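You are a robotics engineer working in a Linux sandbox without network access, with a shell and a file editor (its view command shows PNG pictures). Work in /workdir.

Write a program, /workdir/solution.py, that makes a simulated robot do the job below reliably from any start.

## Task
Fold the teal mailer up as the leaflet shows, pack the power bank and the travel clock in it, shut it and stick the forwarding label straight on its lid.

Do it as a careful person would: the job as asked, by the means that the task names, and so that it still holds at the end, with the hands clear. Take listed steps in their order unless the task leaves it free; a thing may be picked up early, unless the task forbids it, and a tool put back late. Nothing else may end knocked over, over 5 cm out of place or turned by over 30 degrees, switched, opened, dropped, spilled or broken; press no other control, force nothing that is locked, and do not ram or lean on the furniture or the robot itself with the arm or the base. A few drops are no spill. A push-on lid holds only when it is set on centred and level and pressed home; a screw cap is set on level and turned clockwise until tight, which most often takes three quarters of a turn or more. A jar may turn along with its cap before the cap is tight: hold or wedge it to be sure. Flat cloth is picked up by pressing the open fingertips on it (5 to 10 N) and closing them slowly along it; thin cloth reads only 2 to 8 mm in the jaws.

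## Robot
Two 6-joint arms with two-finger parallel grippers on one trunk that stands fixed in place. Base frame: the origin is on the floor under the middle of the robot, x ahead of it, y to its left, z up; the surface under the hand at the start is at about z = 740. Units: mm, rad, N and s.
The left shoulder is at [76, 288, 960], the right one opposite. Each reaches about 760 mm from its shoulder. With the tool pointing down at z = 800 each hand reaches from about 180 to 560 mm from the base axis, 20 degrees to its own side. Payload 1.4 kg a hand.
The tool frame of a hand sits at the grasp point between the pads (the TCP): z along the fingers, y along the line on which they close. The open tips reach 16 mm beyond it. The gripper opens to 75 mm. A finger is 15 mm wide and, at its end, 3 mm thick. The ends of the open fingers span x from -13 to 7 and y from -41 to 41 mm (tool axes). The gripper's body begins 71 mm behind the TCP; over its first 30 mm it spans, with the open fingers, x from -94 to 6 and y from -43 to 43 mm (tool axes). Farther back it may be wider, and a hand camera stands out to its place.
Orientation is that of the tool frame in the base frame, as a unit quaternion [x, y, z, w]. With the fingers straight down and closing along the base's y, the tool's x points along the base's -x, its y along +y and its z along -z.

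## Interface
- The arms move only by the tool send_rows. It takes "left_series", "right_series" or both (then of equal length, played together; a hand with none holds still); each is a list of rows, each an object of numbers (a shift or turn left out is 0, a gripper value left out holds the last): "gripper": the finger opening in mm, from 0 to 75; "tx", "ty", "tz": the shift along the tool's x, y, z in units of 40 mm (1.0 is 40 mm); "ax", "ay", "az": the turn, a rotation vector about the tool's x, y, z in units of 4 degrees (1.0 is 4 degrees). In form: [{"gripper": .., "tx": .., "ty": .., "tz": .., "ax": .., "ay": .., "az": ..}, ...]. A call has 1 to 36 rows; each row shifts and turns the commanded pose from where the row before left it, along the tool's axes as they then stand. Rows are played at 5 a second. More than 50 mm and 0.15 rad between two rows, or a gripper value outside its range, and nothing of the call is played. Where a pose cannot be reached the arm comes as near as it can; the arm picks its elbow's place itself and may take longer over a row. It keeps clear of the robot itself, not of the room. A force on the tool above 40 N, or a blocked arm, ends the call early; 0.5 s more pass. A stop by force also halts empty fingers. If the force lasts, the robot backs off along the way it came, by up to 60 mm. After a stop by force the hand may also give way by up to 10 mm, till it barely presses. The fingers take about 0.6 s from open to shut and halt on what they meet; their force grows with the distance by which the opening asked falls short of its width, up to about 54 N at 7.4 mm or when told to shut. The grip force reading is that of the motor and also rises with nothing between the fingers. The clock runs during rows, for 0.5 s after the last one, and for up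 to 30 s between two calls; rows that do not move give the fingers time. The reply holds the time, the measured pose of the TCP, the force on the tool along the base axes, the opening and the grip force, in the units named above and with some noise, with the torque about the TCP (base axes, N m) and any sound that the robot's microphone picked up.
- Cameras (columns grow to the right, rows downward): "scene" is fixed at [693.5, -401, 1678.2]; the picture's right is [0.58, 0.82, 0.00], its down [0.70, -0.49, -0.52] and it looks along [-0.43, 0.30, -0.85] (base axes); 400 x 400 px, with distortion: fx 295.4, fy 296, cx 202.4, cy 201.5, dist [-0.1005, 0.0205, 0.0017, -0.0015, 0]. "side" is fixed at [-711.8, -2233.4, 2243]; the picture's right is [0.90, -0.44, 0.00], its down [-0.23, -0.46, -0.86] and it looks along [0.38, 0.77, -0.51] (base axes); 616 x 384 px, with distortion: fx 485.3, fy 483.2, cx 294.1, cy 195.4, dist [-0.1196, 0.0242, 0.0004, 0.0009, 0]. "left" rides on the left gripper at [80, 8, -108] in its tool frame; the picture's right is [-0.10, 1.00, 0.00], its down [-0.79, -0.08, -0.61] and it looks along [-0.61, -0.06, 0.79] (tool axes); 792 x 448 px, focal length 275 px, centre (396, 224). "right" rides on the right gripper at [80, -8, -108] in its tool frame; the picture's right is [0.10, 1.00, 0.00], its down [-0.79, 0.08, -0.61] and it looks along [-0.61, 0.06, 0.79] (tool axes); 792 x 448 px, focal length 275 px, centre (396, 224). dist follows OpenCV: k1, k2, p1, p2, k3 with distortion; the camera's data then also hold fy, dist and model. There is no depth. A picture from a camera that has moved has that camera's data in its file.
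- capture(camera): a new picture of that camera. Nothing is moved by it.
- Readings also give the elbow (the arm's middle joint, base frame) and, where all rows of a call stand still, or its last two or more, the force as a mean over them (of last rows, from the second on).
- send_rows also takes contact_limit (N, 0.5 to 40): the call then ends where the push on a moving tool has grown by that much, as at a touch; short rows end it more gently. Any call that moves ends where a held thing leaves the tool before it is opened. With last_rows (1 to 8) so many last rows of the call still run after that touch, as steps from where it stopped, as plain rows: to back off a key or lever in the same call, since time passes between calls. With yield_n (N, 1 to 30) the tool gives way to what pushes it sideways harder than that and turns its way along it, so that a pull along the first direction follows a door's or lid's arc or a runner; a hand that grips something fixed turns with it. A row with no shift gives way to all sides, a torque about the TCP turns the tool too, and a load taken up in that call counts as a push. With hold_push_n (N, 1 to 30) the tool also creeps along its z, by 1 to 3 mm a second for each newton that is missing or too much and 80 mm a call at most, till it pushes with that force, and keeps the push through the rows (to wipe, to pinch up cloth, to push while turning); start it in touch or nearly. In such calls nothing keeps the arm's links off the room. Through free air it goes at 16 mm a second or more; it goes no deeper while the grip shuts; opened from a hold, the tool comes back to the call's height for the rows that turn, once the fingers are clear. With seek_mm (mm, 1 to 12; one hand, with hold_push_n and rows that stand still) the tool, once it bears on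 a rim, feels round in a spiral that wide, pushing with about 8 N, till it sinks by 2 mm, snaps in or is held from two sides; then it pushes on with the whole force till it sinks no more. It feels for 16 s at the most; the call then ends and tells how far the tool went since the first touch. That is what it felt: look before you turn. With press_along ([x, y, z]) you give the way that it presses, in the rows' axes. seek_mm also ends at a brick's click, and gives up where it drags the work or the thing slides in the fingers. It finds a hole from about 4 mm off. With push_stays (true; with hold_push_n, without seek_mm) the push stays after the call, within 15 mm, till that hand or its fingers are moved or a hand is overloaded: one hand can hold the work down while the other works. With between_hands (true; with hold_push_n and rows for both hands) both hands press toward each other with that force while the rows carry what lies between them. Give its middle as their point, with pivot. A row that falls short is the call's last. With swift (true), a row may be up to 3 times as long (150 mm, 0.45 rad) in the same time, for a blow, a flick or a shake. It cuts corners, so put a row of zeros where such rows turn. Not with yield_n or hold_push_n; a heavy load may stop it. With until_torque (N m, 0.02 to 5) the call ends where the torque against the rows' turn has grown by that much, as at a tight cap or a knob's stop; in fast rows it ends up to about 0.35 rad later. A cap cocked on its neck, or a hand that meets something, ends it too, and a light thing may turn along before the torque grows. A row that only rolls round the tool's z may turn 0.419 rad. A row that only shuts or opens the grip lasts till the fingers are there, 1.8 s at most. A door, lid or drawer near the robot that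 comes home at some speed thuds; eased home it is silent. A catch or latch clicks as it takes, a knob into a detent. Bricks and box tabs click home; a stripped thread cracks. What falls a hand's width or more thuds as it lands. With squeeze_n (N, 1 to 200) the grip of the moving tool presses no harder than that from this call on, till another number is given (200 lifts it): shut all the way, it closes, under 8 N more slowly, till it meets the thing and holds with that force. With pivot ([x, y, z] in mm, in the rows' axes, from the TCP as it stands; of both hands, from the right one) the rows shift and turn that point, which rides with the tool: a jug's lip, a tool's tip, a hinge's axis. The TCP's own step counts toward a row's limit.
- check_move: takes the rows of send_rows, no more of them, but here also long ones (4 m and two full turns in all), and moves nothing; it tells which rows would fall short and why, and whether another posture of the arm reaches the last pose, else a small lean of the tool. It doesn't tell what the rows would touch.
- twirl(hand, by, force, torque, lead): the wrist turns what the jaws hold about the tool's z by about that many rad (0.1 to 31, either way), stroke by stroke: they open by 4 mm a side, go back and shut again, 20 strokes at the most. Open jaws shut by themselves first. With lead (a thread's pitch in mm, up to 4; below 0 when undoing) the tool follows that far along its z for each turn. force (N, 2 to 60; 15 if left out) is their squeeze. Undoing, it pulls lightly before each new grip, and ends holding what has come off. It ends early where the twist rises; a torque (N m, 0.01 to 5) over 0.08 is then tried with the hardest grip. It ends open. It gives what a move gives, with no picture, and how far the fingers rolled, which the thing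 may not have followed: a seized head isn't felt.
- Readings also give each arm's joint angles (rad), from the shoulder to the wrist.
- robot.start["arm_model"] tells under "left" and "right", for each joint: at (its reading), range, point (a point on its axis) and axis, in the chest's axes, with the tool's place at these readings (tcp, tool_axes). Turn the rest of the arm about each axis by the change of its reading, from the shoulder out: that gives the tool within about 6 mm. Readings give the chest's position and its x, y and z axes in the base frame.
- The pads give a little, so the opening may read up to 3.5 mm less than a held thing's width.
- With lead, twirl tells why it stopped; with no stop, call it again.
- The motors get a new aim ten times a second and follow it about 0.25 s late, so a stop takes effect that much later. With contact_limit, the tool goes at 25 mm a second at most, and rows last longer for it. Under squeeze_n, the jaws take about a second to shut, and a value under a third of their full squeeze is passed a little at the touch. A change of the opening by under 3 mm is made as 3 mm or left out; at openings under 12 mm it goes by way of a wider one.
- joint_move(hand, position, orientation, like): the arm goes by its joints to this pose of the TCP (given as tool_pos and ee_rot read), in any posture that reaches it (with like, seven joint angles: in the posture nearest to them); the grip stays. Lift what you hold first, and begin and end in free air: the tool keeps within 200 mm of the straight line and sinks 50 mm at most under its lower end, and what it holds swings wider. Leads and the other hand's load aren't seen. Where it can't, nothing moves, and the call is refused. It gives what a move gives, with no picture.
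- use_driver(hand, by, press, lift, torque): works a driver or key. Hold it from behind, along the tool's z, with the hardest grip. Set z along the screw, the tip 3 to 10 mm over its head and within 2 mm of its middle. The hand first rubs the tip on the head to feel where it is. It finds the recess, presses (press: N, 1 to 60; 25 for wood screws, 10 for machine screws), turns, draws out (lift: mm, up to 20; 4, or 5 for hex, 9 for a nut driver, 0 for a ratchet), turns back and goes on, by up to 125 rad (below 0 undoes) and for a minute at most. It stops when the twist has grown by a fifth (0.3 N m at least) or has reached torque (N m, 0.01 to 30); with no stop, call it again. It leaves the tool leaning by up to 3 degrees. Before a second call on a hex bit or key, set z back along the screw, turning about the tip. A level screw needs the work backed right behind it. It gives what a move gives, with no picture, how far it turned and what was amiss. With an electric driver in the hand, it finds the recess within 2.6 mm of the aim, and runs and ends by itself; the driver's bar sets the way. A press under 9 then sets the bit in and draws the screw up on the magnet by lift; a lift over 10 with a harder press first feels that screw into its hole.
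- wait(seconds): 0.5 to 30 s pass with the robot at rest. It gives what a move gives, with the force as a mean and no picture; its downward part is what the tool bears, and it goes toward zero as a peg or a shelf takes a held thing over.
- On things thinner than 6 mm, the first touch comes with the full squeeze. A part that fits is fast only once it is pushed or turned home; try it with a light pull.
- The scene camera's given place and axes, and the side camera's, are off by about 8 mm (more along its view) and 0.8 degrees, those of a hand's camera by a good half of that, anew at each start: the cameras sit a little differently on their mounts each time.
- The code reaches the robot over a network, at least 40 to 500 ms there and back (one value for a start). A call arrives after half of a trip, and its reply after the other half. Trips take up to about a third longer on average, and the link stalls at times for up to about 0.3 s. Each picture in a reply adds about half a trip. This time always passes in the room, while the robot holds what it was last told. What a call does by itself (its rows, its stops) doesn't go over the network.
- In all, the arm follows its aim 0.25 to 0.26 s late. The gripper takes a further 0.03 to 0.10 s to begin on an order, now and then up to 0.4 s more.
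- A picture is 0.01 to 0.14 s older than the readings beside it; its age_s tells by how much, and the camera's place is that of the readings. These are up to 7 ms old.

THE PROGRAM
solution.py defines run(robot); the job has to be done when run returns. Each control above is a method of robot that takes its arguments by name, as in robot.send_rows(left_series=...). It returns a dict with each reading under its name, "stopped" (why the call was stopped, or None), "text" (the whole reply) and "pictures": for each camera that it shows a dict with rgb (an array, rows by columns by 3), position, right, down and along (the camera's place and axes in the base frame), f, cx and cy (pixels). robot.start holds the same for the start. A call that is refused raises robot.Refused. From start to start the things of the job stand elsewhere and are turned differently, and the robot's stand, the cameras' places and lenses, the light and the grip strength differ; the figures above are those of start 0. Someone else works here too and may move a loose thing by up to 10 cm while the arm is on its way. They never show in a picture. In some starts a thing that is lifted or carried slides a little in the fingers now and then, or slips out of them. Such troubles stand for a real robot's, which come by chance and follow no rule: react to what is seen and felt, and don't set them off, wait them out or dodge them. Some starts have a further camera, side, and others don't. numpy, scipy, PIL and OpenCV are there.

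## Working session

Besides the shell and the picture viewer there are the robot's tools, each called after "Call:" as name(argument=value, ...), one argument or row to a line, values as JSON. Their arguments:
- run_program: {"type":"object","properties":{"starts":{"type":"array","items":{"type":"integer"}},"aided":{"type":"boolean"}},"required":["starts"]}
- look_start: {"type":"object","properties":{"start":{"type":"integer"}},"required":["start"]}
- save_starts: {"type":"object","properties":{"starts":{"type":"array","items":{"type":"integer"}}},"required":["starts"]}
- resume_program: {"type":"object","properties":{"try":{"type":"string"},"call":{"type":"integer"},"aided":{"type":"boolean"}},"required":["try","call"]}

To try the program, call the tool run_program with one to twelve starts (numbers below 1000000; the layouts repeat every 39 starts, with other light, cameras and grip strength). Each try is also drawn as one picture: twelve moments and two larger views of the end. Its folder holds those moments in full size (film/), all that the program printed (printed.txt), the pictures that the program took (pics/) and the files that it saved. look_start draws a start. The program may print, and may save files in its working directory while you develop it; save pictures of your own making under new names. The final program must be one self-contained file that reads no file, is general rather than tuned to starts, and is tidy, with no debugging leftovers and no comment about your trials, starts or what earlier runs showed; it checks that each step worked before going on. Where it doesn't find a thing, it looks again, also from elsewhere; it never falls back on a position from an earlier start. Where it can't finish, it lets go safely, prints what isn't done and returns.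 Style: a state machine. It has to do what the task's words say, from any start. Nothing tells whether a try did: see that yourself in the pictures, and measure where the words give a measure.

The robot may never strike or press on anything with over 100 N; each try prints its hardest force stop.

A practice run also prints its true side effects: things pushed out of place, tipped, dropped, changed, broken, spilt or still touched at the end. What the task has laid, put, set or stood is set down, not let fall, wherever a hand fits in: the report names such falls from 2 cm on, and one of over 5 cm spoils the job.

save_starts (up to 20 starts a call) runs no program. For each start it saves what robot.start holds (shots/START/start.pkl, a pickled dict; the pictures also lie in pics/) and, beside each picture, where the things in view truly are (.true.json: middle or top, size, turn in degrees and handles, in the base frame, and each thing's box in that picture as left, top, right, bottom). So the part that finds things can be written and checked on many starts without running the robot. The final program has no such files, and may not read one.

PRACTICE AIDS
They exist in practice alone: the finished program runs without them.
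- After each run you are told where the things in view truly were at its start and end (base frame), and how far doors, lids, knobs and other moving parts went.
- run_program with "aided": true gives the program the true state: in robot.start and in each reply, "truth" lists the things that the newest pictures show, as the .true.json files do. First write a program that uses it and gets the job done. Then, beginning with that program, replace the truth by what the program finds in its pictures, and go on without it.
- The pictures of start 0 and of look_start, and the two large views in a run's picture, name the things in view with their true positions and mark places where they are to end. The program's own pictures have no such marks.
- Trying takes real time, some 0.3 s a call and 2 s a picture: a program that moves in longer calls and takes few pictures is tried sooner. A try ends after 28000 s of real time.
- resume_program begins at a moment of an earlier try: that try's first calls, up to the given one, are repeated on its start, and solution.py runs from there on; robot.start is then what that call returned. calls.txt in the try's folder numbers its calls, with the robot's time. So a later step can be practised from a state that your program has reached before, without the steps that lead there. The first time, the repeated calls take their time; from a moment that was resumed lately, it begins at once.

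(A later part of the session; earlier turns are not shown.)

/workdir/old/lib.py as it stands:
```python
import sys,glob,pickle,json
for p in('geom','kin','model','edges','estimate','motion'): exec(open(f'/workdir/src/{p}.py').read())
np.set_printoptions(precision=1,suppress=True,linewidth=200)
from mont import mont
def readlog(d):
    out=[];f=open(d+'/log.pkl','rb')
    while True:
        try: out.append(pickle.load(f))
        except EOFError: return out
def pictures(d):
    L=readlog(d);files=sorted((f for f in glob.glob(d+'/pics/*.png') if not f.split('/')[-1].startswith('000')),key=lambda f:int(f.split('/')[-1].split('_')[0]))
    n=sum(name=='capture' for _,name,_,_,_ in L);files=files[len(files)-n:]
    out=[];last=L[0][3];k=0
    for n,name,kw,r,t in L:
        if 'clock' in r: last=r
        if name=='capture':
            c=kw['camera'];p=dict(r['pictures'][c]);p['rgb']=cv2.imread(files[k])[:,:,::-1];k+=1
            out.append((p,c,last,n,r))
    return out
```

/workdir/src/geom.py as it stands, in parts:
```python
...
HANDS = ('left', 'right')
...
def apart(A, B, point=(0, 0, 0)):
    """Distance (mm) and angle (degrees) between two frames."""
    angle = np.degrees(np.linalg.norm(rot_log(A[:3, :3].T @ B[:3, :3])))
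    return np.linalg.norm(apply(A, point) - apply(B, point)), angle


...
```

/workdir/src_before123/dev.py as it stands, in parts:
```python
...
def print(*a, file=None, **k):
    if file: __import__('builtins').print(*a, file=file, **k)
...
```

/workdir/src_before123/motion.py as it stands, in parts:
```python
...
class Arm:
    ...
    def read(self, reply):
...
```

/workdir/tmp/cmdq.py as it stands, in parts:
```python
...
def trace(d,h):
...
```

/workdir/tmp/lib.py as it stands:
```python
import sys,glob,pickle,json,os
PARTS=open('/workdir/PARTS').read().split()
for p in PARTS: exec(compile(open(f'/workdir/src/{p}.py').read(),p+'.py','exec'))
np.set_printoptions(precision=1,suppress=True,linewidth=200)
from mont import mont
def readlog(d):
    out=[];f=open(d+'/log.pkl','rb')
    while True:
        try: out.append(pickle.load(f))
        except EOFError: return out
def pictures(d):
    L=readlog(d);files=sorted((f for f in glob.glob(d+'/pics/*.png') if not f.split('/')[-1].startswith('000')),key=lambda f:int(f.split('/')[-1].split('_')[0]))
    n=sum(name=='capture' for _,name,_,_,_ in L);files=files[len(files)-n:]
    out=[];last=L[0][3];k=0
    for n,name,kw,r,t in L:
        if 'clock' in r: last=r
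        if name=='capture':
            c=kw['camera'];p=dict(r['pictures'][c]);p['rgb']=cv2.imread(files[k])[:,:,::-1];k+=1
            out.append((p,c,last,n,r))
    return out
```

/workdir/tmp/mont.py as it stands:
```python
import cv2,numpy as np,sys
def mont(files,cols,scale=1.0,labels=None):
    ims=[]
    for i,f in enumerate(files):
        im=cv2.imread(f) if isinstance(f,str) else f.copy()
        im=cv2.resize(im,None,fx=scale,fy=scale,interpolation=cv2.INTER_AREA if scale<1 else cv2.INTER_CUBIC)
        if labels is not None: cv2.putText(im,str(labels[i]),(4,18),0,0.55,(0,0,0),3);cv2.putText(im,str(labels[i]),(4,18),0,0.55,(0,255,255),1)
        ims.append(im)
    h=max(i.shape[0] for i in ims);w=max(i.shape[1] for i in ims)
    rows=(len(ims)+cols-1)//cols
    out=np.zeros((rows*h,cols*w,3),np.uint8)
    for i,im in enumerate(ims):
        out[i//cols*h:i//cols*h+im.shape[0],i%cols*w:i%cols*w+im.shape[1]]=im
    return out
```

```bash
cd /workdir; sort -n tmp/all.txt | cut -c1-160; for s in 78 61 76 68 63; do echo "--- $s"; grep -E "XX|!!" runs/123_start$s/dev.txt | grep -v "click" | cut -c1-210 | tail -9; done; echo; for s in 43 56 62 129 65 71 60; do echo "--- $s"; grep -E "XX" runs/123_start$s/dev.txt | cut -c1-170; done
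```

```text
3 49s calls 417+70 rows 3833 {'P': 2, 'd': 3, 't': 18, 's': 9} {} 
6 75s calls 397+66 rows 3697 {'d': 3, 't': 18, 's': 10} {} 
8 50s calls 438+78 rows 4265 {'P': 2, 'd': 7, 't': 18, 's': 9} {} 
9 44s calls 403+68 rows 3760 {'d': 3, 't': 18, 's': 9, 'D': 1} {} 
11 58s calls 418+72 rows 3973 {'P': 1, 'd': 5, 't': 18, 's': 10} {'FOLD_BACK': 3.5} 
14 52s calls 424+72 rows 4025 {'P': 2, 'd': 4, 't': 18, 's': 10} {} 
18 60s calls 417+72 rows 3898 {'P': 1, 'd': 5, 't': 18, 's': 10} {} 
20 52s calls 417+70 rows 3852 {'P': 2, 'd': 3, 't': 18, 's': 9} {} 
25 54s calls 422+72 rows 3885 {'P': 2, 'd': 4, 't': 18, 's': 9} {} 
27 52s calls 423+72 rows 3901 {'P': 2, 'd': 4, 't': 18, 's': 9} {} 
28 50s calls 408+68 rows 3794 {'P': 1, 'd': 3, 't': 18, 's': 10} {} 
30 58s calls 418+70 rows 3876 {'P': 2, 'd': 3, 't': 18, 's': 10} {} 
31 53s calls 418+70 rows 3880 {'P': 2, 'd': 3, 't': 18, 's': 9} {} 
33 48s calls 417+70 rows 3837 {'P': 2, 'd': 3, 't': 18, 's': 9} {} 
34 49s calls 407+68 rows 3733 {'P': 1, 'd': 3, 't': 18, 's': 9} {} 
35 55s calls 433+76 rows 4247 {'P': 2, 'd': 6, 't': 18, 's': 9} {'FOLD_BACK': 2.5} 
36 61s calls 402+66 rows 3653 {'P': 1, 'd': 2, 't': 18, 's': 10} {} 
38 49s calls 422+72 rows 3952 {'P': 2, 'd': 4, 't': 18, 's': 9} {} 
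--- 78
144 XX the mailer will not go to its place raise_ear:2442 stage:2361
228 XX there is no place with room for the next fold fold_front:2488 stage:2359 site:2334 station:1441
244 XX there is no place with room for the next fold fold_front:2488 stage:2351 site:2334 station:1441
256 XX there is no place with room for the next fold fold_front:2488 stage:2351 site:2334 station:1441
268 XX there is no place with room for the next fold fold_front:2488 stage:2351 site:2334 station:1441
280 XX there is no place with room for the next fold fold_front:2488 stage:2351 site:2334 station:1441
292 XX there is no place with room for the next fold fold_front:2488 stage:2351 site:2334 station:1441
--- 61
24 XX no camera can get a view survey:2391 view:2038
   !! 114 stopped in row 12 (left hand): the held thing left the tool; the commanded pose is now the measured one
   !! 115 stopped in row 1 (left hand): the held thing left the tool; the commanded pose is now the measured one
235 XX the right fingers missed their hold fold_back:2505 bite:2459 shut_on:2167
251 XX there is no place with room for the next fold fold_back:2501 stage:2351 site:2334 station:1441
263 XX there is no place with room for the next fold fold_back:2501 stage:2351 site:2334 station:1441
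275 XX there is no place with room for the next fold fold_back:2501 stage:2351 site:2334 station:1441
287 XX there is no place with room for the next fold fold_back:2501 stage:2351 site:2334 station:1441
299 XX there is no place with room for the next fold fold_back:2501 stage:2351 site:2334 station:1441
--- 76
   !! 85 stopped in row 8 (right hand): the force on the tool passed its limit at 40 N (the readings are from after the stop); the commanded pose is now the me
85 XX a move ended early: stopped in row 8 (right hand): the force on the tool passed its limit at 40 N (the readings are from after the stop); the commanded pose is now the measured one raise_ear:2442 stage:23
   !! 107 stopped in row 8 (right hand): the force on the tool passed its limit at 40 N (the readings are from after the stop); the commanded pose is now the me
107 XX a move ended early: stopped in row 8 (right hand): the force on the tool passed its limit at 40 N (the readings are from after the stop); the commanded pose is now the measured one raise_ear:2442 stage:2
   !! 150 stopped in row 9 (right hand): the force on the tool passed its limit at 40 N (the readings are from after the stop); the commanded pose is now the me
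150 XX a move ended early: stopped in row 9 (right hand): the force on the tool passed its limit at 40 N (the readings are from after the stop); the commanded pose is now the measured one raise_ear:2442 stage:2
204 XX the power bank is out of reach raise_ear:2442 stage:2351 site:2342 pick:2659 grasp:3045 grasp:2625
218 XX the right hand has no room for its stroke raise_ear:2442 stage:2351 site:2342 pick:2659 grasp:3045 grasp:2623 draw_out:2631 choose:3043 choose:2148
230 XX the right hand has no room for its stroke raise_ear:2442 stage:2351 site:2342 pick:2659 grasp:3045 grasp:2623 draw_out:2631 choose:3043 choose:2148
--- 68
--- 63
   !! 158 stopped in row 2 (right hand): the arm was blocked; the commanded pose is now the measured one
158 XX a move ended early: stopped in row 2 (right hand): the arm was blocked; the commanded pose is now the measured one fold_back:2512 swing:2466 press:3057 press:2143 move:1156 play:1127
175 XX something is in the way of the right hand fold_ears:2539 poke:2517 stage:2356 carry:3050 carry:2218 take:3048 take:2176 approach:2160 arrive:2121 settle:1173
196 XX something is in the way of the right hand fold_ears:2539 poke:2517 stage:2356 carry:3050 carry:2218 take:3048 take:2180 arrive:2121 settle:1173
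312 XX something is in the way of the right hand fold_ears:2539 poke:2517 stage:2356 carry:3050 carry:2218 take:3048 take:2180 arrive:2121 settle:1173
333 XX something is in the way of the right hand fold_ears:2539 poke:2517 stage:2356 carry:3050 carry:2218 take:3048 take:2180 arrive:2121 settle:1173
350 XX something is in the way of the right hand fold_ears:2539 poke:2517 stage:2356 carry:3050 carry:2218 take:3048 take:2176 approach:2160 arrive:2121 settle:1173

--- 43
--- 56
--- 62
--- 129
466 XX the left fingers missed their hold roll_sides:2559 roll:2591 seat:2600 shut_on:2167
--- 65
--- 71
177 XX the right fingers missed their hold fold_back:2505 bite:2459 shut_on:2167
--- 60
```

```bash
cd /workdir && echo "--- 68"; grep -E "^[0-9]+ ==" runs/123_start68/dev.txt | awk '{printf "%s:%s ", $1,$3}'; echo; tail -32 runs/123_start68/dev.txt | cut -c1-190; echo "--- 63"; tail -14 runs/123_start63/dev.txt | cut -c1-190
```

```text
--- 68
0:SURVEY 35:RAISE_EAR 90:RAISE_EAR 100:RAISE_EAR 112:RAISE_EAR 112:RAISE_FRONT 156:RAISE_FRONT 156:FOLD_FRONT 181:FOLD_FRONT 181:FOLD_BACK 224:FOLD_BACK 224:FOLD_EARS 268:FOLD_EARS 306:FOLD_EARS 350:FOLD_EARS 394:FOLD_EARS 427:FOLD_EARS 427:ROLL_SIDES 461:ROLL_SIDES 487:ROLL_SIDES 508:ROLL_SIDES 529:ROLL_SIDES 548:ROLL_SIDES 569:ROLL_SIDES 590:ROLL_SIDES 609:ROLL_SIDES 645:ROLL_SIDES 664:ROLL_SIDES 685:ROLL_SIDES 706:ROLL_SIDES 728:ROLL_SIDES 761:ROLL_SIDES 761:GIVE_UP 
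617   look r 262 0.79 [392.8 -18.3 -91. ] d[-5.  2. -0.] f=88 b=66 feR=86 beR=85 feL=90 beL=89 wL=30
627  stroke l up=-1 along=-178 lean=20 twist=210 first=35 last=130 m=17
629   look l 212 0.94 [392.6 -21.1 -90.8] d[-5. -1.  0.] f=88 b=66 feR=86 beR=83 feL=89 beL=93 wL=28
645   look l 238 0.91 [394.1 -22.1 -90.5] d[-4. -2.  1.] f=88 b=66 feR=87 beR=82? feL=89 beL=90? wL=27
645 == ROLL_SIDES cpu 105 clock 1477
646  stroke l up=-1 along=-178 lean=40 twist=90 first=35 last=130 m=16
648   look l 177 0.90 [392.4 -20.3 -90.8] d[-6. -0.  0.] f=88 b=66 feR=88? beR=82? feL=89 beL=90? wL=27
664   look l 214 0.91 [394.1 -20.7 -91. ] d[-3.  0.  0.] f=88? b=65 feR=88? beR=82? feL=89? beL=93(90) wL=29
664 == ROLL_SIDES cpu 107 clock 1510
666   look l 229 0.91 [392.7 -20.4 -90.5] d[-4.  1.  0.] f=88 b=66 feR=88? beR=82? feL=89 beL=92 wL=28
667  stroke l up=-1 along=-178 lean=40 twist=150 first=55 last=130 m=27
669   look l 225 0.90 [393.3 -20.5 -90.5] d[-4. -0.  1.] f=88 b=66 feR=88? beR=74(84) feL=89 beL=91 wL=27
685   look l 216 0.95 [395.2 -22.1 -90.5] d[-2. -2.  0.] f=88? b=65 feR=88?(85) beR=79(84) feL=89? beL=92 wL=28
685 == ROLL_SIDES cpu 109 clock 1544
687   look l 171 0.84 [392.3 -20.5 -90.5] d[-5. -0.  0.] f=87 b=66 feR=88? beR=79(84) feL=89 beL=91 wL=27
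688  stroke l up=-1 along=-178 lean=40 twist=180 first=55 last=130 m=28
690   look l 189 0.95 [393.7 -21.3 -90.6] d[-3. -1.  0.] f=87 b=65 feR=88? beR=79(84) feL=89 beL=92 wL=27
706   look l 199 0.95 [392.5 -22.3 -90.7] d[-5. -1.  0.] f=87? b=65 feR=88? beR=79(84) feL=89? beL=93 wL=28
706 == ROLL_SIDES cpu 111 clock 1581
708   look l 184 0.91 [392.2 -20.9 -90.7] d[-6.  0.  0.] f=88 b=67 feR=88? beR=79(84) feL=89 beL=91 wL=27
709  stroke l up=-1 along=-178 lean=40 twist=210 first=55 last=130 m=20
711   look l 184 0.97 [393.5 -20.5 -90.6] d[-4. -0.  0.] f=88 b=66 feR=88? beR=80(84) feL=89 beL=92 wL=28
728   look l 197 0.95 [392.1 -20.8 -90.6] d[-6. -1.  0.] f=88 b=65 feR=88? beR=81(84) feL=89 beL=92 wL=28
728 == ROLL_SIDES cpu 112 clock 1623
728  take r side=1 lean=30 along=22 m=44
734   look r 253 0.77 [393.1 -18.2 -91.1] d[-5.  2. -0.] f=88 b=66 feR=85 beR=85 feL=89 beL=85(90) wL=30
743  stroke l up=-1 along=-178 lean=40 twist=240 first=35 last=130 m=29
745   look l 257 0.95 [391.4 -21.6 -91.1] d[-4. -1. -0.] f=88 b=66 feR=86 beR=85 feL=88 beL=91 wL=28
761   look l 343 0.78 [392.3 -22.9 -91.1] d[-4. -2. -0.] f=88 b=66 feR=85 beR=85? feL=88 beL=92 wL=28
761 == ROLL_SIDES cpu 114 clock 1681
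761 == GIVE_UP cpu 114 clock 1681
767 end cpu 115 clock 1702
--- 63
478  take l side=-1 lean=0 along=40 m=20
481   look l 128 0.80 [ 426.2   20.2 -105.8] d[17. -1.  0.] f=88 b=80 feR=95 beR=82 feL=81?(85) beL=83
490  stroke r lean=60 slope=65 twist=150 m=13
492   look r 355 0.72 [ 430.7   19.5 -105.3] d[17. -1.  1.] f=90 b=81(78) feR=96 beR=81 feL=83 beL=83
499   look r 352 0.93 [ 432.3   19.6 -105.7] d[18. -0.  0.] f=90 b=80 feR=96 beR=82 feL=86 beL=83?
499 == ROLL_SIDES cpu 104 clock 1059
499  take r side=1 lean=30 along=40 m=34
506   look r 216 0.84 [ 429.9   22.1 -105.4] d[16.  2.  1.] f=89 b=79 feR=97(94) beR=85 feL=86? beL=79?
516  stroke l side=1 lean=30 along=0 m=3
518   look l 286 0.95 [ 430.6   22.  -105.5] d[17. -0.  0.] f=91 b=77 feR=97(94) beR=85 feL=87? beL=83
561 XX the tabs did not click home roll_sides:2559 roll:2591 seat:2610
562   spy at trouble [380.0, 49.0, 792.0] -104.0 24 b=82 beL=89 beR=82 f=89 feL=89 feR=94 iL=104 oL=89 tL=51 
562 == RECOVER cpu 107 clock 1181
562 end cpu 107 clock 1181
```

```bash
cd /workdir && awk '$1>=183 && $1<=490' runs/123_start68/dev.txt | grep -v "take\|carry" | cut -c1-150; cat pics.py | head -30; ls runs/123_start68/pics | awk -F_ '{print $1}' | tr '\n' ' ' | cut -c1-600
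```

```text
184   look l 257 0.80 [ 394.3 -116.9  229.8] d[-3. -6.  1.] f=90 feR=-34(-30) feL=-31
197  stroke r side=-1 lean=-26 along=100 slope=50 middle=0 last=-25 m=2
203   look r 246 0.95 [342.3 -19.7 -98.9] d[-5. -2.  0.] TILT 6 t[23.7 -4.6  0.3] f=84 feR=-34(-30) feL=-31
224   look r 396 0.87 [346.1  -8.9 -97.3] d[-3. -1. -0.] f=90 b=89 feR=-30 feL=-32?
224 == FOLD_BACK cpu 31 clock 603
224 == FOLD_EARS cpu 31 clock 603
226   look r 212 0.71 [344.6  -7.2 -96.7] d[-4.  1.  0.] f=91 b=89 feR=-31 feL=-31
236  stroke l up=-1 along=-82 lean=35 twist=210 first=-20 last=30 m=3
238   look l 364 0.73 [419.4 -20.6 -57.9] d[-5.  1.  0.] f=90 b=83 feR=-32 feL=-32 beL=-1(-14)
268   look l 317 0.57 NO
268   look l 301 0.71 [429.4 -32.9 -59.6] d[-3.  0.  0.] f=87 b=71 feR=-32? feL=-33(-30) beL=88?(74) wL=0?(37)
268 == FOLD_EARS cpu 52 clock 710
270   look l 187 0.81 [425.8 -32.3 -59.9] d[-6.  1.  0.] f=88 b=70 feR=-32? feL=-32 beL=88?(74) wL=0?(37)
272   look l 139 0.93 [425.8 -31.6 -59.6] d[-6.  1.  0.] f=89 b=71 feR=-32? feL=-29 beL=88?(74) wL=0?(37)
277   look r 146 0.97 [423.1 -22.8 -58.6] d[-3.  2.  0.] f=89 b=72 feR=-32? feL=-31 beL=74 wL=0?(37)
280   look r 197 0.94 [420.9 -24.2 -58.3] d[-5.  1.  1.] f=89 b=71 feR=-30 feL=-28 beL=73 wL=37
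287  stroke l up=-1 along=-76 lean=35 twist=270 first=-20 last=30 m=11
289   look l 388 0.69 [419.5 -23.8 -58.4] d[-6.  2.  1.] f=87 b=72 feR=-30 feL=-28 beL=75 wL=37
306   look l 371 0.81 [420.8 -22.6 -58.2] d[-4.  3.  1.] f=87 b=72 feR=-30? feL=-33(-30) beL=88? wL=0?(37)
306 == FOLD_EARS cpu 58 clock 798
309   look l 130 0.93 [422.2 -24.8 -58.2] d[-3.  1.  1.] f=87 b=70 feR=-30? feL=-33 beL=92 wL=0?(37)
315   look l 225 0.90 [420.8 -25.3 -58.3] d[-4.  1.  1.] f=88 b=70 feR=-30 feL=-29 beL=93 wL=0?(37)
329  stroke r up=1 along=76 lean=45 twist=120 first=-20 last=30 m=11
331   look r 308 0.65 [ 329.6   92.1 -122.2] d[-6.  0.  1.] f=88 b=74 feR=-31 feL=-30 beL=93
350   look r 373 0.88 [ 330.6   91.8 -122. ] d[-6. -2.  0.] f=88 b=76 feR=-29 beR=88?(85) wR=-9(1) feL=-29? beL=92? wL=14
350 == FOLD_EARS cpu 82 clock 915
352   look r 280 0.82 [ 331.3   92.5 -122.1] d[-6. -1. -0.] f=88 b=77 feR=-29 beR=86 feL=-31 beL=89 wL=17(37)
363   look r 264 0.83 [423.2 -20.2 -73.1] d[-5.  1.  1.] f=89 b=76 feR=-30 beR=87 feL=-27 beL=88 wL=31
373  stroke l up=1 along=90 lean=45 twist=210 first=-20 last=30 m=13
375   look l 330 0.89 [422.3 -20.5 -73.1] d[-6.  1.  1.] f=89 b=76 feR=-31 beR=84 feL=-29 beL=92 wL=37
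394   look l 307 0.82 [423.  -17.9 -73.2] d[-6.  3.  1.] f=90 b=77 feR=-32? beR=83 feL=92 beL=86?(90) wL=37
394 == FOLD_EARS cpu 87 clock 1014
400   look l 284 0.91 [423.  -20.8 -73.3] d[-6.  0.  1.] f=89 b=76 feR=-29 beR=81 feL=91 beL=93 wL=37
409  stroke r up=-1 along=-90 lean=45 twist=0 first=-20 last=15 m=15
411   look r 237 0.94 [422.  -21.2 -73.8] d[-7. -0.  0.] f=89 b=79(76) feR=-29 beR=85 feL=91 beL=93 wL=37
427   look r 192 0.93 [425.8 -20.7 -73.9] d[-3.  0. -1.] f=88 b=78 feR=86 beR=85 feL=91? beL=93? wL=37?
427 == FOLD_EARS cpu 90 clock 1080
427 == ROLL_SIDES cpu 90 clock 1080
433   look r 222 0.72 [425.5 -17.9 -73.8] d[-3.  3.  0.] f=88 b=77 feR=86 beR=85 feL=90? beL=86(90) wL=38
443  stroke l up=-1 along=-178 lean=40 twist=150 first=35 last=130 m=16
445   look l 170 0.89 [424.4 -19.5 -73.8] d[-6.  1.  0.] f=88 b=77 feR=86 beR=85 feL=90? beL=92 wL=36
461   look l 202 0.95 [427.  -21.6 -73.8] d[-3. -1.  0.] t[-0.3 -1.   0.1] f=85(89) b=67 feR=80?(85) beR=79(84) feL=90? beL=93 wL=28
461 == ROLL_SIDES cpu 91 clock 1145
463   look l 196 0.85 [425.8 -20.8 -73.7] d[-4.  0.  0.] t[ 0.2 -1.1  0.1] f=89 b=68 feR=79?(85) beR=80(84) feL=88 beL=92 wL=28
469  stroke l up=-1 along=-178 lean=40 twist=120 first=35 last=130 m=15
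471   look l 214 0.89 [391.6 -20.9 -90.9] d[-6. -1.  0.] f=88 b=70 feR=79?(85) beR=80?(84) feL=89 beL=92 wL=27
487   look l 241 0.92 [394.1 -21.  -90.9] d[-4. -1.  0.] f=89? b=66 feR=79?(85) beR=76(84) feL=89? beL=93 wL=28
487 == ROLL_SIDES cpu 94 clock 1195
489   look l 187 0.91 [392.9 -20.3 -90.6] d[-5. -0.  0.] f=85(88) b=67 feR=79?(85) beR=76?(84) feL=88 beL=92 wL=27
490  stroke l up=-1 along=-178 lean=40 twist=180 first=35 last=130 m=33
import sys,glob,cv2
sys.path.insert(0,'/workdir/tmp')
from mont import mont
import argparse
a=argparse.ArgumentParser();a.add_argument('-d',default='');a.add_argument('-c',default='');a.add_argument('-n',type=int,default=6);a.add_argument('-s',type=float,default=0.8);a.add_argument('-k',type=int,default=2);a.add_argument('-f',default='');a.add_argument('--crop',default='');a.add_argument('--film',action='store_true')
a=a.parse_args()
d=sorted(glob.glob('/workdir/runs/'+a.d+'*'))[-1]
fs=sorted(glob.glob(d+('/film/*.png' if a.film else '/pics/*'+a.c+'*.png')),key=lambda f:(len(f.split('/')[-1].split('_')[0]),f))
if a.f: fs=[f for f in fs if f.split('/')[-1].split('_')[0].lstrip('0') in a.f.split(',')]
else: fs=fs[-a.n:]
ims=[cv2.imread(f) for f in fs]
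if a.crop: x0,y0,x1,y1=map(int,a.crop.split(','));ims=[i[y0:y1,x0:x1] for i in ims]
cv2.imwrite('/workdir/tmp/a.png',mont(ims,a.k,a.s,[f.split('/')[-1][:-4] for f in fs]));print(d,[f.split('/')[-1] for f in fs])
000 000 000 000 000 000 000 000 002 002 003 003 006 006 007 007 009 009 011 011 016 016 020 020 024 024 028 028 031 031 035 035 038 038 042 042 045 045 049 049 052 052 056 056 072 072 077 077 080 080 085 085 089 089 094 094 097 097 102 102 105 105 117 117 119 119 128 128 130 130 142 142 145 145 150 150 163 163 167 167 171 171 176 176 192 192 195 195 200 200 203 203 220 220 223 223 244 244 267 267 269 269 282 282 314 314 316 316 318 318 323 323 327 327 336 336 354 354 357 357 364 364 381 381 400 400 403 403 414 414 427 427 446 446 453 453 464 464 480 480 487 487 499 499 516 516 518 518 526 526 
```

```bash
cd /workdir && cat > tmp/s1.py <<'EOF'
import glob,re,sys
for d in sorted(glob.glob('/workdir/runs/12[13]_*')):
    L=open(d+'/dev.txt').read().split('\n'); st=''
    for i,l in enumerate(L):
        if ' == ' in l: st=l.split()[2]
        if st=='FOLD_EARS' and 'stroke' in l and re.search(r'along=-?(76|82)',l):
            j=next((k for k in range(i,len(L)) if ' == ' in L[k]),None)
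            pre=next(L[k] for k in range(i,j) if 'look' in L[k]) if j and any('look' in x for x in L[i:j]) else ''
            post=L[j-1] if j else ''
            g=lambda s:' '.join(re.findall(r'\b(?:b|beL|beR|wL|wR)=\S+',s))
            print(d[-11:].replace('_start',':'),re.sub(r'up=\S+ |first=|last=|along=|lean=|twist=','',l.split('stroke')[1]),'|',g(pre),'->',g(post),'calls',int(L[j].split()[0])-int(l.split()[0]) if j else '')
EOF
python3 tmp/s1.py | cut -c1-130
```

```text
21:127  l -76 35 240 -20 15 m=4 | b=83 beL=-14 -> b=76 beL=88?(81) calls 21
21:127  r 82 35 120 -5 30 m=6 | b=77 beL=82 -> b=72 beR=88? beL=83 calls 24
121:40  l -82 45 240 -20 30 m=4 | b=82 beL=-14 -> b=73 beL=82? calls 24
121:40  r 82 35 120 -5 15 m=6 | b=75 beL=82 -> b=71 beR=81 beL=80 calls 23
121:52  l -76 35 240 -5 15 m=5 | b=84 beL=0(-13) -> b=76 beL=81 calls 25
121:52  r 82 35 120 -20 15 m=7 | b=76 beL=80 -> b=73 beR=88?(83) beL=84(80) calls 25
121:54  l -82 35 60 10 30 m=3 | b=84 beL=-13 -> b=70 beL=81 wL=-7(1) calls 19
121:54  r 82 35 120 -5 15 m=5 | b=73 beL=80 -> b=73 beR=88?(83) beL=81 calls 23
121:54  l -82 35 240 -20 30 m=17 | b=76 beR=84 beL=77 -> b=71 beR=86?(82) beL=88? calls 18
121:55  l -82 45 240 -20 15 m=3 | b=81 beL=-13 -> b=73 beL=72(68) calls 29
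121:55  l -76 35 240 -20 30 m=14 | b=74 beL=73(68) -> b=72 beL=86 calls 19
121:55  r 82 35 120 -5 30 m=3 | b=73 beL=89 -> b=71 beR=88?(83) wR=15(1) beL=89? calls 24
121:58  l -76 35 240 -20 15 m=4 | b=82 beL=-14 -> b=78 beL=88?(85) calls 20
121:58  r 76 35 120 -5 30 m=5 | b=78 beL=86 -> b=76 beR=82 wR=8(1) beL=87? calls 23
121:59  l -76 35 240 -20 15 m=5 | b=82 beL=-14 -> b=75 beL=88? calls 28
121:59  r 82 35 120 -20 30 m=9 | b=76 beL=89 -> b=73 beR=89(83) beL=89? calls 27
121:80  l -76 35 240 -5 15 m=4 | b=82 beL=-2(-13) -> b=74 beL=82(78) calls 24
121:80  r 76 35 120 -5 30 m=5 | b=75 beL=77 -> b=74 beR=87? beL=83?(78) calls 24
121:83  l -82 35 240 -20 15 m=6 | b=84 beL=-14 -> b=73 beL=88?(81) calls 23
121:83  r 76 35 120 -5 30 m=4 | b=75 beL=81 -> b=76 beR=88?(84) wR=9(1) beL=82 calls 23
121:85  l -82 45 240 -20 15 m=3 | b=86 beR=6 beL=-14 -> b=74 beR=6 beL=88?(79) wL=-6(1) calls 21
121:85  r 76 35 120 -5 30 m=6 | b=75 beL=79 -> b=77 beR=87?(84) wR=7(1) beL=81 calls 27
121:87  l -82 45 240 -20 30 m=4 | b=82 beL=-13 -> b=74 beL=88?(84) wL=11(1) calls 24
121:87  r 76 35 120 -5 30 m=4 | b=75 beL=84 -> b=75 beR=88?(84) wR=15(1) beL=87? calls 24
23:129  l -82 45 240 -20 30 m=0 | b=85 beL=-14 -> b=71 beL=80(76) calls 26
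23:129  r 82 35 120 -5 15 m=4 | b=74 beL=79?(76) -> b=72 beR=85? beL=76 calls 24
23:129  l -76 35 210 -20 30 m=12 | b=74 beR=83 beL=72(76) -> b=73 beR=81? beL=88?(84) calls 23
123:43  l -76 35 240 -20 15 m=4 | b=83 beL=-15 -> b=79 beL=88?(80) calls 23
123:43  r 76 35 120 -5 15 m=3 | b=79 beL=80 -> b=77 beR=88? beL=78 calls 27
123:56  l -76 35 240 -20 15 m=5 | b=82 beL=-15 -> b=74 beL=88?(82) calls 23
123:56  r 76 35 120 -5 30 m=5 | b=75 beL=83 -> b=77 beR=86?(82) wR=8(1) beL=83 calls 25
123:60  l -82 45 240 -20 15 m=3 | b=84 beL=-13 -> b=74 beL=88?(78) calls 23
123:60  r 76 35 120 -5 30 m=3 | b=75 beL=77 -> b=76 beR=88?(83) wR=9(1) beL=80 calls 24
123:60  l -76 35 240 -20 30 m=14 | b=76 beR=83 beL=75 -> b=74 beR=78(83) beL=88? calls 20
123:62  l -76 35 240 -20 15 m=0 | b=84 beR=-11(-8) beL=-19 -> b=78 beR=-8 beL=88?(81) calls 21
123:62  r 82 45 120 -20 15 m=3 | b=78 beR=-9 beL=83 -> b=79 beR=88?(67) beL=81 calls 25
123:62  r 76 45 120 -20 30 m=15 | b=78 beR=70 beL=82 -> b=77 beR=88?(83) wR=-10(-1) beL=83 calls 17
123:63  l -82 35 240 -5 30 m=4 |  -> b=64 beL=88?(81) calls 28
123:63  r 82 45 120 -20 30 m=8 | b=67 beL=79 -> b=63 beR=86 wR=7(1) beL=86(81) calls 25
123:65  l -76 45 240 -20 15 m=1 | b=84 beL=-15 -> b=79 beL=88?(82) calls 21
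123:65  r 76 35 120 -5 15 m=5 | b=78 beL=83 -> b=77 beR=88?(81) beL=81 calls 24
123:68  l -82 35 210 -20 30 m=3 | b=83 beL=-1(-14) -> b=71 beL=88?(74) wL=0?(37) calls 32
123:68  l -76 35 270 -20 30 m=11 | b=72 beL=75 wL=37 -> b=72 beL=88? wL=0?(37) calls 19
123:68  r 76 45 120 -20 30 m=11 | b=74 beL=93 -> b=76 beR=88?(85) wR=-9(1) beL=92? wL=14 calls 21
123:71  l -82 35 240 -20 15 m=7 | b=85 beL=-15 -> b=73 beL=88? calls 25
123:71  r 76 35 120 -5 30 m=5 | b=75 beL=87 -> b=76 beR=82?(79) wR=11(1) beL=88? calls 24
```

```bash
cd /workdir && awk '$1>=130 && $1<=350' runs/123_start63/dev.txt | grep -v "  look" | cut -c1-140 | head -50; cat tmp/cmdq.py; cd tmp; python3 cmdq.py 123_start63 153 158 right; python3 cmdq.py 123_start63 170 175 right;  python3 cmdq.py 123_start63 191 196 right
```

```text
138  carry [400.  -31.9 228.4] [ 460.   10. -123.] [ 459.1    7.9 -123.3]
139  stroke r side=-1 lean=-26 along=100 slope=50 middle=0 last=-25 m=4
158 XX a move ended early: stopped in row 2 (right hand): the arm was blocked; the commanded pose is now the measured one fold_back:2512 swi
159   spy at trouble [439.0, 31.0, 747.0] -120.0 5 b=145 beL=-22 beR=-22 f=91 feR=-29 
159 == RECOVER cpu 26 clock 380
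171 == FOLD_BACK cpu 27 clock 402
171 == FOLD_EARS cpu 27 clock 402
171  take r side=1 lean=15 along=40 m=33
175 XX something is in the way of the right hand fold_ears:2539 poke:2517 stage:2356 carry:3050 carry:2218 take:3048 take:2176 approach:2160
176   spy at trouble [435.0, 33.0, 742.0] -121.0 0 b=79 f=91 feL=-29 feR=-29 
176 == RECOVER cpu 36 clock 420
188 == FOLD_EARS cpu 37 clock 441
188  take r side=1 lean=30 along=22 m=45
196 XX something is in the way of the right hand fold_ears:2539 poke:2517 stage:2356 carry:3050 carry:2218 take:3048 take:2180 arrive:2121 s
197   spy at trouble [435.0, 33.0, 742.0] -121.0 0 b=79 f=91 feL=-29 feR=-29 
197 == RECOVER cpu 44 clock 464
209 == FOLD_EARS cpu 45 clock 484
209  take r side=1 lean=30 along=40 m=35
225  carry [ 449.4   30.3 -120.6] [420. -20. -58.] [419.6 -20.  -58.5]
226  stroke l up=-1 along=-82 lean=35 twist=240 first=-5 last=30 m=4
254 == FOLD_EARS cpu 57 clock 576
261  carry [417.7 -20.7 -59.7] [ 420.   55. -134.] [ 417.6   53.8 -134.5]
261  take l side=1 lean=0 along=-40 m=24
276  stroke r up=1 along=82 lean=45 twist=120 first=-20 last=30 m=8
301 == FOLD_EARS cpu 80 clock 686
301  take r side=1 lean=30 along=40 m=35
312 XX something is in the way of the right hand fold_ears:2539 poke:2517 stage:2356 carry:3050 carry:2218 take:3048 take:2180 arrive:2121 s
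313   spy at trouble [411.0, 50.0, 741.0] -132.0 0 b=61 beL=81 beR=83 f=90 feL=-29 feR=-29 
313 == RECOVER cpu 82 clock 708
325 == FOLD_EARS cpu 84 clock 728
325  take r side=1 lean=42 along=22 m=30
333 XX something is in the way of the right hand fold_ears:2539 poke:2517 stage:2356 carry:3050 carry:2218 take:3048 take:2180 arrive:2121 s
334   spy at trouble [411.0, 50.0, 741.0] -132.0 0 b=61 beL=81 beR=83 f=90 feL=-29 feR=-29 
334 == RECOVER cpu 86 clock 748
346 == FOLD_EARS cpu 88 clock 768
346  take r side=1 lean=42 along=40 m=18
350 XX something is in the way of the right hand fold_ears:2539 poke:2517 stage:2356 carry:3050 carry:2218 take:3048 take:2176 approach:2160
from lib import *
def trace(d,h):
    L=readlog(d); st=L[0][3]
    for p in st['pictures'].values(): p['rgb']=np.zeros((448,792,3),np.uint8)
    arm=Arm(h,st); C=arm.stated.copy()
    for n,name,kw,r,t in L[1:]:
        if 'clock' not in r or name=='capture': continue
        arm.read(r); Cs=[]
        for row in kw.get(h+'_series',[]):
            C=C@frame(rot_exp(np.radians(4*np.array([row['ax'],row['ay'],row['az']]))),40*np.array([row['tx'],row['ty'],row['tz']])); Cs.append(C)
        if Cs:
            Cs=np.array(Cs); qs=arm.chain.refine(Cs,arm.chain.guess(Cs)[0]); yield n,np.degrees(qs),Cs,np.degrees(arm.q),arm.stated,r
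        if r.get('stopped') or name=='joint_move': C=arm.stated.copy()
if __name__=='__main__':
    d=glob.glob(f'/workdir/runs/{sys.argv[1]}*')[0]; a,b=map(int,sys.argv[2:4]); h=sys.argv[4]
    for n,qs,Cs,q,T,r in trace(d,h):
        if a<=n<=b: print(n,len(qs),'cmd',qs[-1],Cs[-1,:3,3],'is',q,T[:3,3],r[h+'_contact_force'],r[h+'_torque'])
155 36 cmd [ 21.5  34.4 150.4 -50.3  65.6 -61.7] [ 388.1 -134.7  744.4] is [ 21.2  33.  149.9 -53.8  62.5 -60.4] [ 402.  -121.3  766.5] [-1.7, -1.7, 6.0] [0.33, -0.05, 0.07]
156 4 cmd [ 25.9  36.4 152.5 -54.8  72.8 -69.7] [ 383.2 -132.7  739.8] is [ 25.6  34.5 151.8 -58.4  70.1 -67.9] [ 399.2 -117.3  764.5] [0.6, -1.8, 5.8] [0.53, 0.21, 0.13]
157 4 cmd [ 31.2  40.2 155.1 -59.   81.9 -76.9] [ 365.2 -137.6  725.6] is [ 30.7  37.5 154.4 -66.9  80.  -74. ] [ 395.9 -115.7  766.9] [0.8, -1.7, 8.7] [0.65, 0.36, -0.03]
158 2 cmd [ 31.1  38.5 155.6 -53.9  81.6 -76.1] [ 353.3 -143.9  719.8] is [ 30.8  37.5 154.3 -67.6  79.8 -73.6] [ 397.  -113.6  769.3] [-1.2, -0.2, -0.1] [0.21, 0.25, -0.03]
173 14 cmd [ 43.7  38.   81.3  51.6  83.6 -11.1] [357.   -1.8 856.5] is [ 43.6  38.9  81.1  53.7  85.  -11.3] [354.  -11.8 851.7] [-5.5, -4.4, 0.3] [-0.08, 0.03, 0.07]
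175 4 cmd [ 44.   42.1  82.3  48.1  83.4 -10.7] [355.5   0.9 823.1] is [ 43.8  43.1  80.9  49.8  84.8 -11.2] [358.9  -4.6 821.8] [1.5, 0.1, 1.3] [-0.05, -0.01, 0.04]
192 4 cmd [ 42.8  32.  102.1  22.2  79.5 -10.3] [363.4  11.3 820.8] is [ 42.4  32.5 102.   24.6  80.3 -10.9] [359.3   0.4 814.5] [-3.0, -3.5, 0.7] [-0.06, 0.05, -0.01]
193 3 cmd [ 42.8  29.5 103.5  20.5  79.3 -10.3] [365.9  14.4 833.7] is [ 42.7  32.5 102.1  22.5  80.2 -10.8] [363.8   7.3 816.3] [5.8, 2.2, -0.5] [-0.04, 0.01, 0.03]
194 3 cmd [ 42.1  27.7 104.2  23.4  79.3 -10.3] [360.3   2.5 839.6] is [ 42.5  30.8 102.6  24.1  80.3 -10.8] [361.    2.4 824.4] [3.8, 2.4, -1.3] [0.04, -0.06, 0.04]
195 3 cmd [ 42.1  27.6 104.4  22.1  79.1 -10.3] [363.    5.5 840.7] is [ 42.5  30.8 102.7  24.1  80.3 -10.7] [360.4   2.6 824.1] [4.6, 3.8, -1.1] [-0.06, 0.01, 0.05]
196 7 cmd [43.7 39.9 98.7 17.7 81.2 -9.5] [375.1  26.3 782.4] is [ 43.4  40.6  98.2  20.5  81.5 -10.1] [369.7  16.2 776. ] [-3.6, -2.9, 0.7] [-0.03, 0.05, 0.0]
```

```bash
cd /workdir/tmp; cat > c7.py <<'EOF'
from cmdq import *
def resid(run,h,lo,hi):
    d=glob.glob(f'/workdir/runs/{run}*')[0]; out=[]
    for n,qs,Cs,q,T,r in trace(d,h):
        if lo<=n<=hi and T[2,3]>900 and len(qs)>5: out.append(q-qs[-1])
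    return np.array(out)
for run,lo,hi in (('123_start63',0,157),('123_start63',159,600),('123_start60',0,800),('123_start76',0,84),('123_start76',86,300)):
    for h in HANDS:
        o=resid(run,h,lo,hi); print(run,lo,h,len(o),'mean',o.mean(0),'sd',o.std(0))
big=[]
for d in sorted(glob.glob('/workdir/runs/12[13]_*')):
    for h in HANDS:
        for n,qs,Cs,q,T,r in trace(d,h):
            big.append((round(np.linalg.norm(Cs[-1,:3,3]-T[:3,3])),round(apart(Cs[-1],T)[1]),d[-11:],n,h,(r.get('stopped') or '')[25:60]))
for b in sorted(big)[::-1][:22]: print(b)
EOF
python3 c7.py; sed -n '/^class ArmModel/,$p' ../src/kin.py
```

```text
123_start63 0 left 7 mean [ 0.3  0.5 -0.4 -0.3 -0.3  0.1] sd [0.3 0.6 0.5 0.4 0.6 0.7]
123_start63 0 right 7 mean [ 0.2  0.6 -0.3 -0.2  0.2  0.3] sd [0.4 0.6 0.7 0.6 0.5 0.7]
123_start63 159 left 27 mean [ 0.1  0.3 -0.1  0.1 -0.2  0.2] sd [0.5 0.8 0.8 0.5 0.5 0.5]
123_start63 159 right 29 mean [ 1.8  1.  -1.   1.2  1.8  2.3] sd [0.7 0.7 0.8 0.4 0.5 0.6]
123_start60 0 left 22 mean [ 0.2  0.5  0.2 -0.6 -0.3 -0.1] sd [0.3 0.6 0.8 0.6 0.6 0.6]
123_start60 0 right 27 mean [ 0.2 -0.1 -0.2  0.3 -0.2  0. ] sd [0.3 1.2 0.8 0.7 0.9 0.6]
123_start76 0 left 8 mean [ 0.1  0.3 -0.1  0.  -0.1  0. ] sd [0.4 0.8 0.7 0.5 0.6 0.6]
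123_start76 0 right 9 mean [ 0.   0.7 -0.2 -0.1  0.1  0.1] sd [0.4 0.9 0.8 0.5 0.6 0.6]
123_start76 86 left 20 mean [ 0.   0.1  0.2 -0.   0.1  0.1] sd [0.4 0.7 0.8 0.5 0.6 0.7]
123_start76 86 right 22 mean [ 0.   0.5 -0.2  0.2  0.1  0.3] sd [0.4 0.9 0.9 0.6 0.6 0.6]
(326, 15, '121_start90', 229, 'right', 'hand): the arm was blocked; the com')
(112, 21, '123_start65', 433, 'left', '')
(111, 21, '21_start127', 472, 'left', '')
(105, 14, '123_start71', 141, 'right', '')
(105, 14, '121_start83', 126, 'right', '')
(104, 22, '121_start90', 182, 'right', 'and): the force on the tool passed ')
(104, 15, '121_start40', 133, 'right', '')
(104, 14, '123_start56', 155, 'right', '')
(104, 14, '121_start58', 171, 'right', '')
(104, 14, '121_start52', 150, 'right', '')
(103, 14, '123_start63', 116, 'right', '')
(103, 14, '123_start60', 148, 'right', '')
(103, 14, '121_start90', 154, 'right', '')
(103, 14, '121_start54', 142, 'right', '')
(102, 14, '123_start62', 150, 'right', '')
(102, 14, '121_start59', 155, 'right', '')
(101, 21, '121_start40', 178, 'right', '')
(101, 14, '121_start55', 126, 'right', '')
(101, 6, '123_start76', 150, 'right', 'and): the force on the tool passed ')
(100, 20, '121_start87', 158, 'right', '')
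(100, 13, '121_start80', 141, 'right', '')
(100, 6, '123_start76', 107, 'right', 'and): the force on the tool passed ')
class ArmModel:
    """Where the tool and its camera truly are, given the motors' angles and the arm's error terms.

    The terms: base shift and tilt (6), joint zeros (6), sag per unit load (6), play (6), camera mount (6).
    """
    SIZE = 30
    MEAN = np.r_[0, 0, -2, 0, -0.5, 0, np.zeros(6), 0, 0.03, 0.21, 0.46, 0.45, 0,
                 -0.17, -0.06, -0.02, 0, -0.08, -0.02, np.zeros(6)]
    SPREAD = np.r_[3, 3, 5, 0.6, 0.6, 0.3, 2.5, 1.5, 1.5, 3, 2, 2, 0.01, 0.05, 0.1, 0.25, 0.25, 0.01,
                   np.full(6, 0.06), 4, 4, 9, 0.5, 0.5, 0.5]
    USUAL_LOAD = np.array([0, 8, 5, 0, 0, 0])
    MASSES = np.triu(np.tile([1.3, 1.0, 0.45, 0.4, 0.7], (6, 1)), -1)
    STIFFNESS = np.array([55, 70, 70, 22, 12, 12.0])
    SHUNNED = np.array([0, 0, 0, 3, 6, 0])

    def __init__(self, chain):
        self.chain = chain
        self.mount = camera_mount(chain.side)
        self.terms = self.MEAN.copy()

    def load(self, q):
        """Gravity's torque on each joint beyond the usual (N m), from rough link masses."""
        T, points, axes = self.chain.forward(q)
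        hand = apply(T, (-40, 0, -100))[..., None, :]
        centres = np.concatenate([(points[..., 1:5, :] + points[..., 2:6, :]) / 2, hand], -2)
        lever = self.MASSES @ centres - self.MASSES.sum(1)[:, None] * points
        return 0.00981 * cross(lever, axes)[..., 2] - self.USUAL_LOAD

    def friction(self, q):
        """How far each joint must be urged before it moves."""
        return np.radians((0.33, 0.15, 0.15, 0.45, 0.62, 0.5) + (0, 0.115, 0.11, 0.2, 0, 0) * np.abs(self.load(q) + self.USUAL_LOAD))

    def base(self, terms):
        return placed(rot_exp(np.radians(terms[3:6])), self.chain.points[0] + terms[:3], self.chain.points[0])

    def bend(self, terms, load, lean):
        return np.radians(terms[6:12] + terms[12:18] * load + terms[18:24] * lean)

    def links(self, q, lean=0.0):
        """The true tool frame, joint points and joint axes."""
        base = self.base(self.terms)
        T, points, axes = self.chain.forward(q + self.bend(self.terms, self.load(q), lean))
        return base @ T, apply(base, points), axes @ base[:3, :3].T

    def true_mount(self, terms):
        return self.mount @ frame(rot_exp(np.radians(terms[27:30])), terms[24:27])

    def camera(self, terms, q, load, lean):
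        """The camera's frame, and its shift and turn (base axes) per unit of each term."""
        base = self.base(terms)
        T, points, axes = self.chain.forward(q + self.bend(terms, load, lean))
        C = base @ T @ self.true_mount(terms)
        points, axes = apply(base, points), axes @ base[:3, :3].T

        def turns(about, through):
            return np.radians(np.r_[cross(about, C[:3, 3] - through).T, about.T])
        joints = turns(axes, points)
        return C, np.c_[np.eye(6, 3), turns(np.eye(3), points[0]), joints, joints * load, joints * lean,
                        np.r_[C[:3, :3], np.zeros((3, 3))], turns(C[:3, :3].T, C[:3, 3])]

    def solve(self, goal, exact=True):
        """Motor angles that bring the tool truly to these frames, and the margin to the arm's limits (degrees)."""
        goal = inverse(self.base(self.terms)) @ goal
        links, stretch = self.chain.guess(goal)
        q = links - self.bend(self.terms, 0.0, 0.0)
        if exact:
            q = self.chain.refine(goal, links) - self.bend(self.terms, self.load(q), 0.0)
        return q, np.min([self.spare(q), self.spare(links), (stretch - 14) / 2], 0)

    def spare(self, q):
        return (np.degrees(np.minimum(q - self.chain.limits[:, 0], self.chain.limits[:, 1] - q)) - self.SHUNNED).min(-1)

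    def strain(self, q, force, point):
        """How far the soft joints must be urged beyond their angles to bear with a force at a tool point."""
        T, points, axes = self.chain.forward(q)
        return rotate(cross(axes, apply(T, point)[..., None, :] - points), force) / 1000 / self.STIFFNESS
```

```bash
cd /workdir/tmp; cat > c7.py <<'EOF'
from cmdq import *
big=[]; st=[]
for d in sorted(glob.glob('/workdir/runs/12[13]_*')+glob.glob('/workdir/runs/11[5-9]_*')):
    for h in HANDS:
        last=None
        for n,qs,Cs,q,T,r in trace(d,h):
            s=r.get('stopped') or ''
            if not s: big.append((np.abs(qs[-1]-q),d[-11:],n,h[0]))
            elif 'block' in s and h in s: print('BLOCK',d[-11:],n,h,len(qs),s[:18],qs[min(int(s.split()[3]),len(qs))-1]-q,q)
E=np.array([b[0] for b in big])
for k in range(6):
    print(k,[(round(big[i][0][k],1),*big[i][1:]) for i in np.argsort(-E[:,k])[:4]], np.percentile(E[:,k],[99,99.8]))
EOF
python3 c7.py 2>&1 | sed 's/np.float64//g' | cut -c1-220
```

```text
Traceback (most recent call last):
  File "/workdir/tmp/c7.py", line 6, in <module>
    for n,qs,Cs,q,T,r in trace(d,h):
                         ~~~~~^^^^^
  File "/workdir/tmp/cmdq.py", line 5, in trace
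    arm=Arm(h,st); C=arm.stated.copy()
  File "motion.py", line 16, in __init__
    if 'clock' in r: last=r
    
KeyError: 'left'
```

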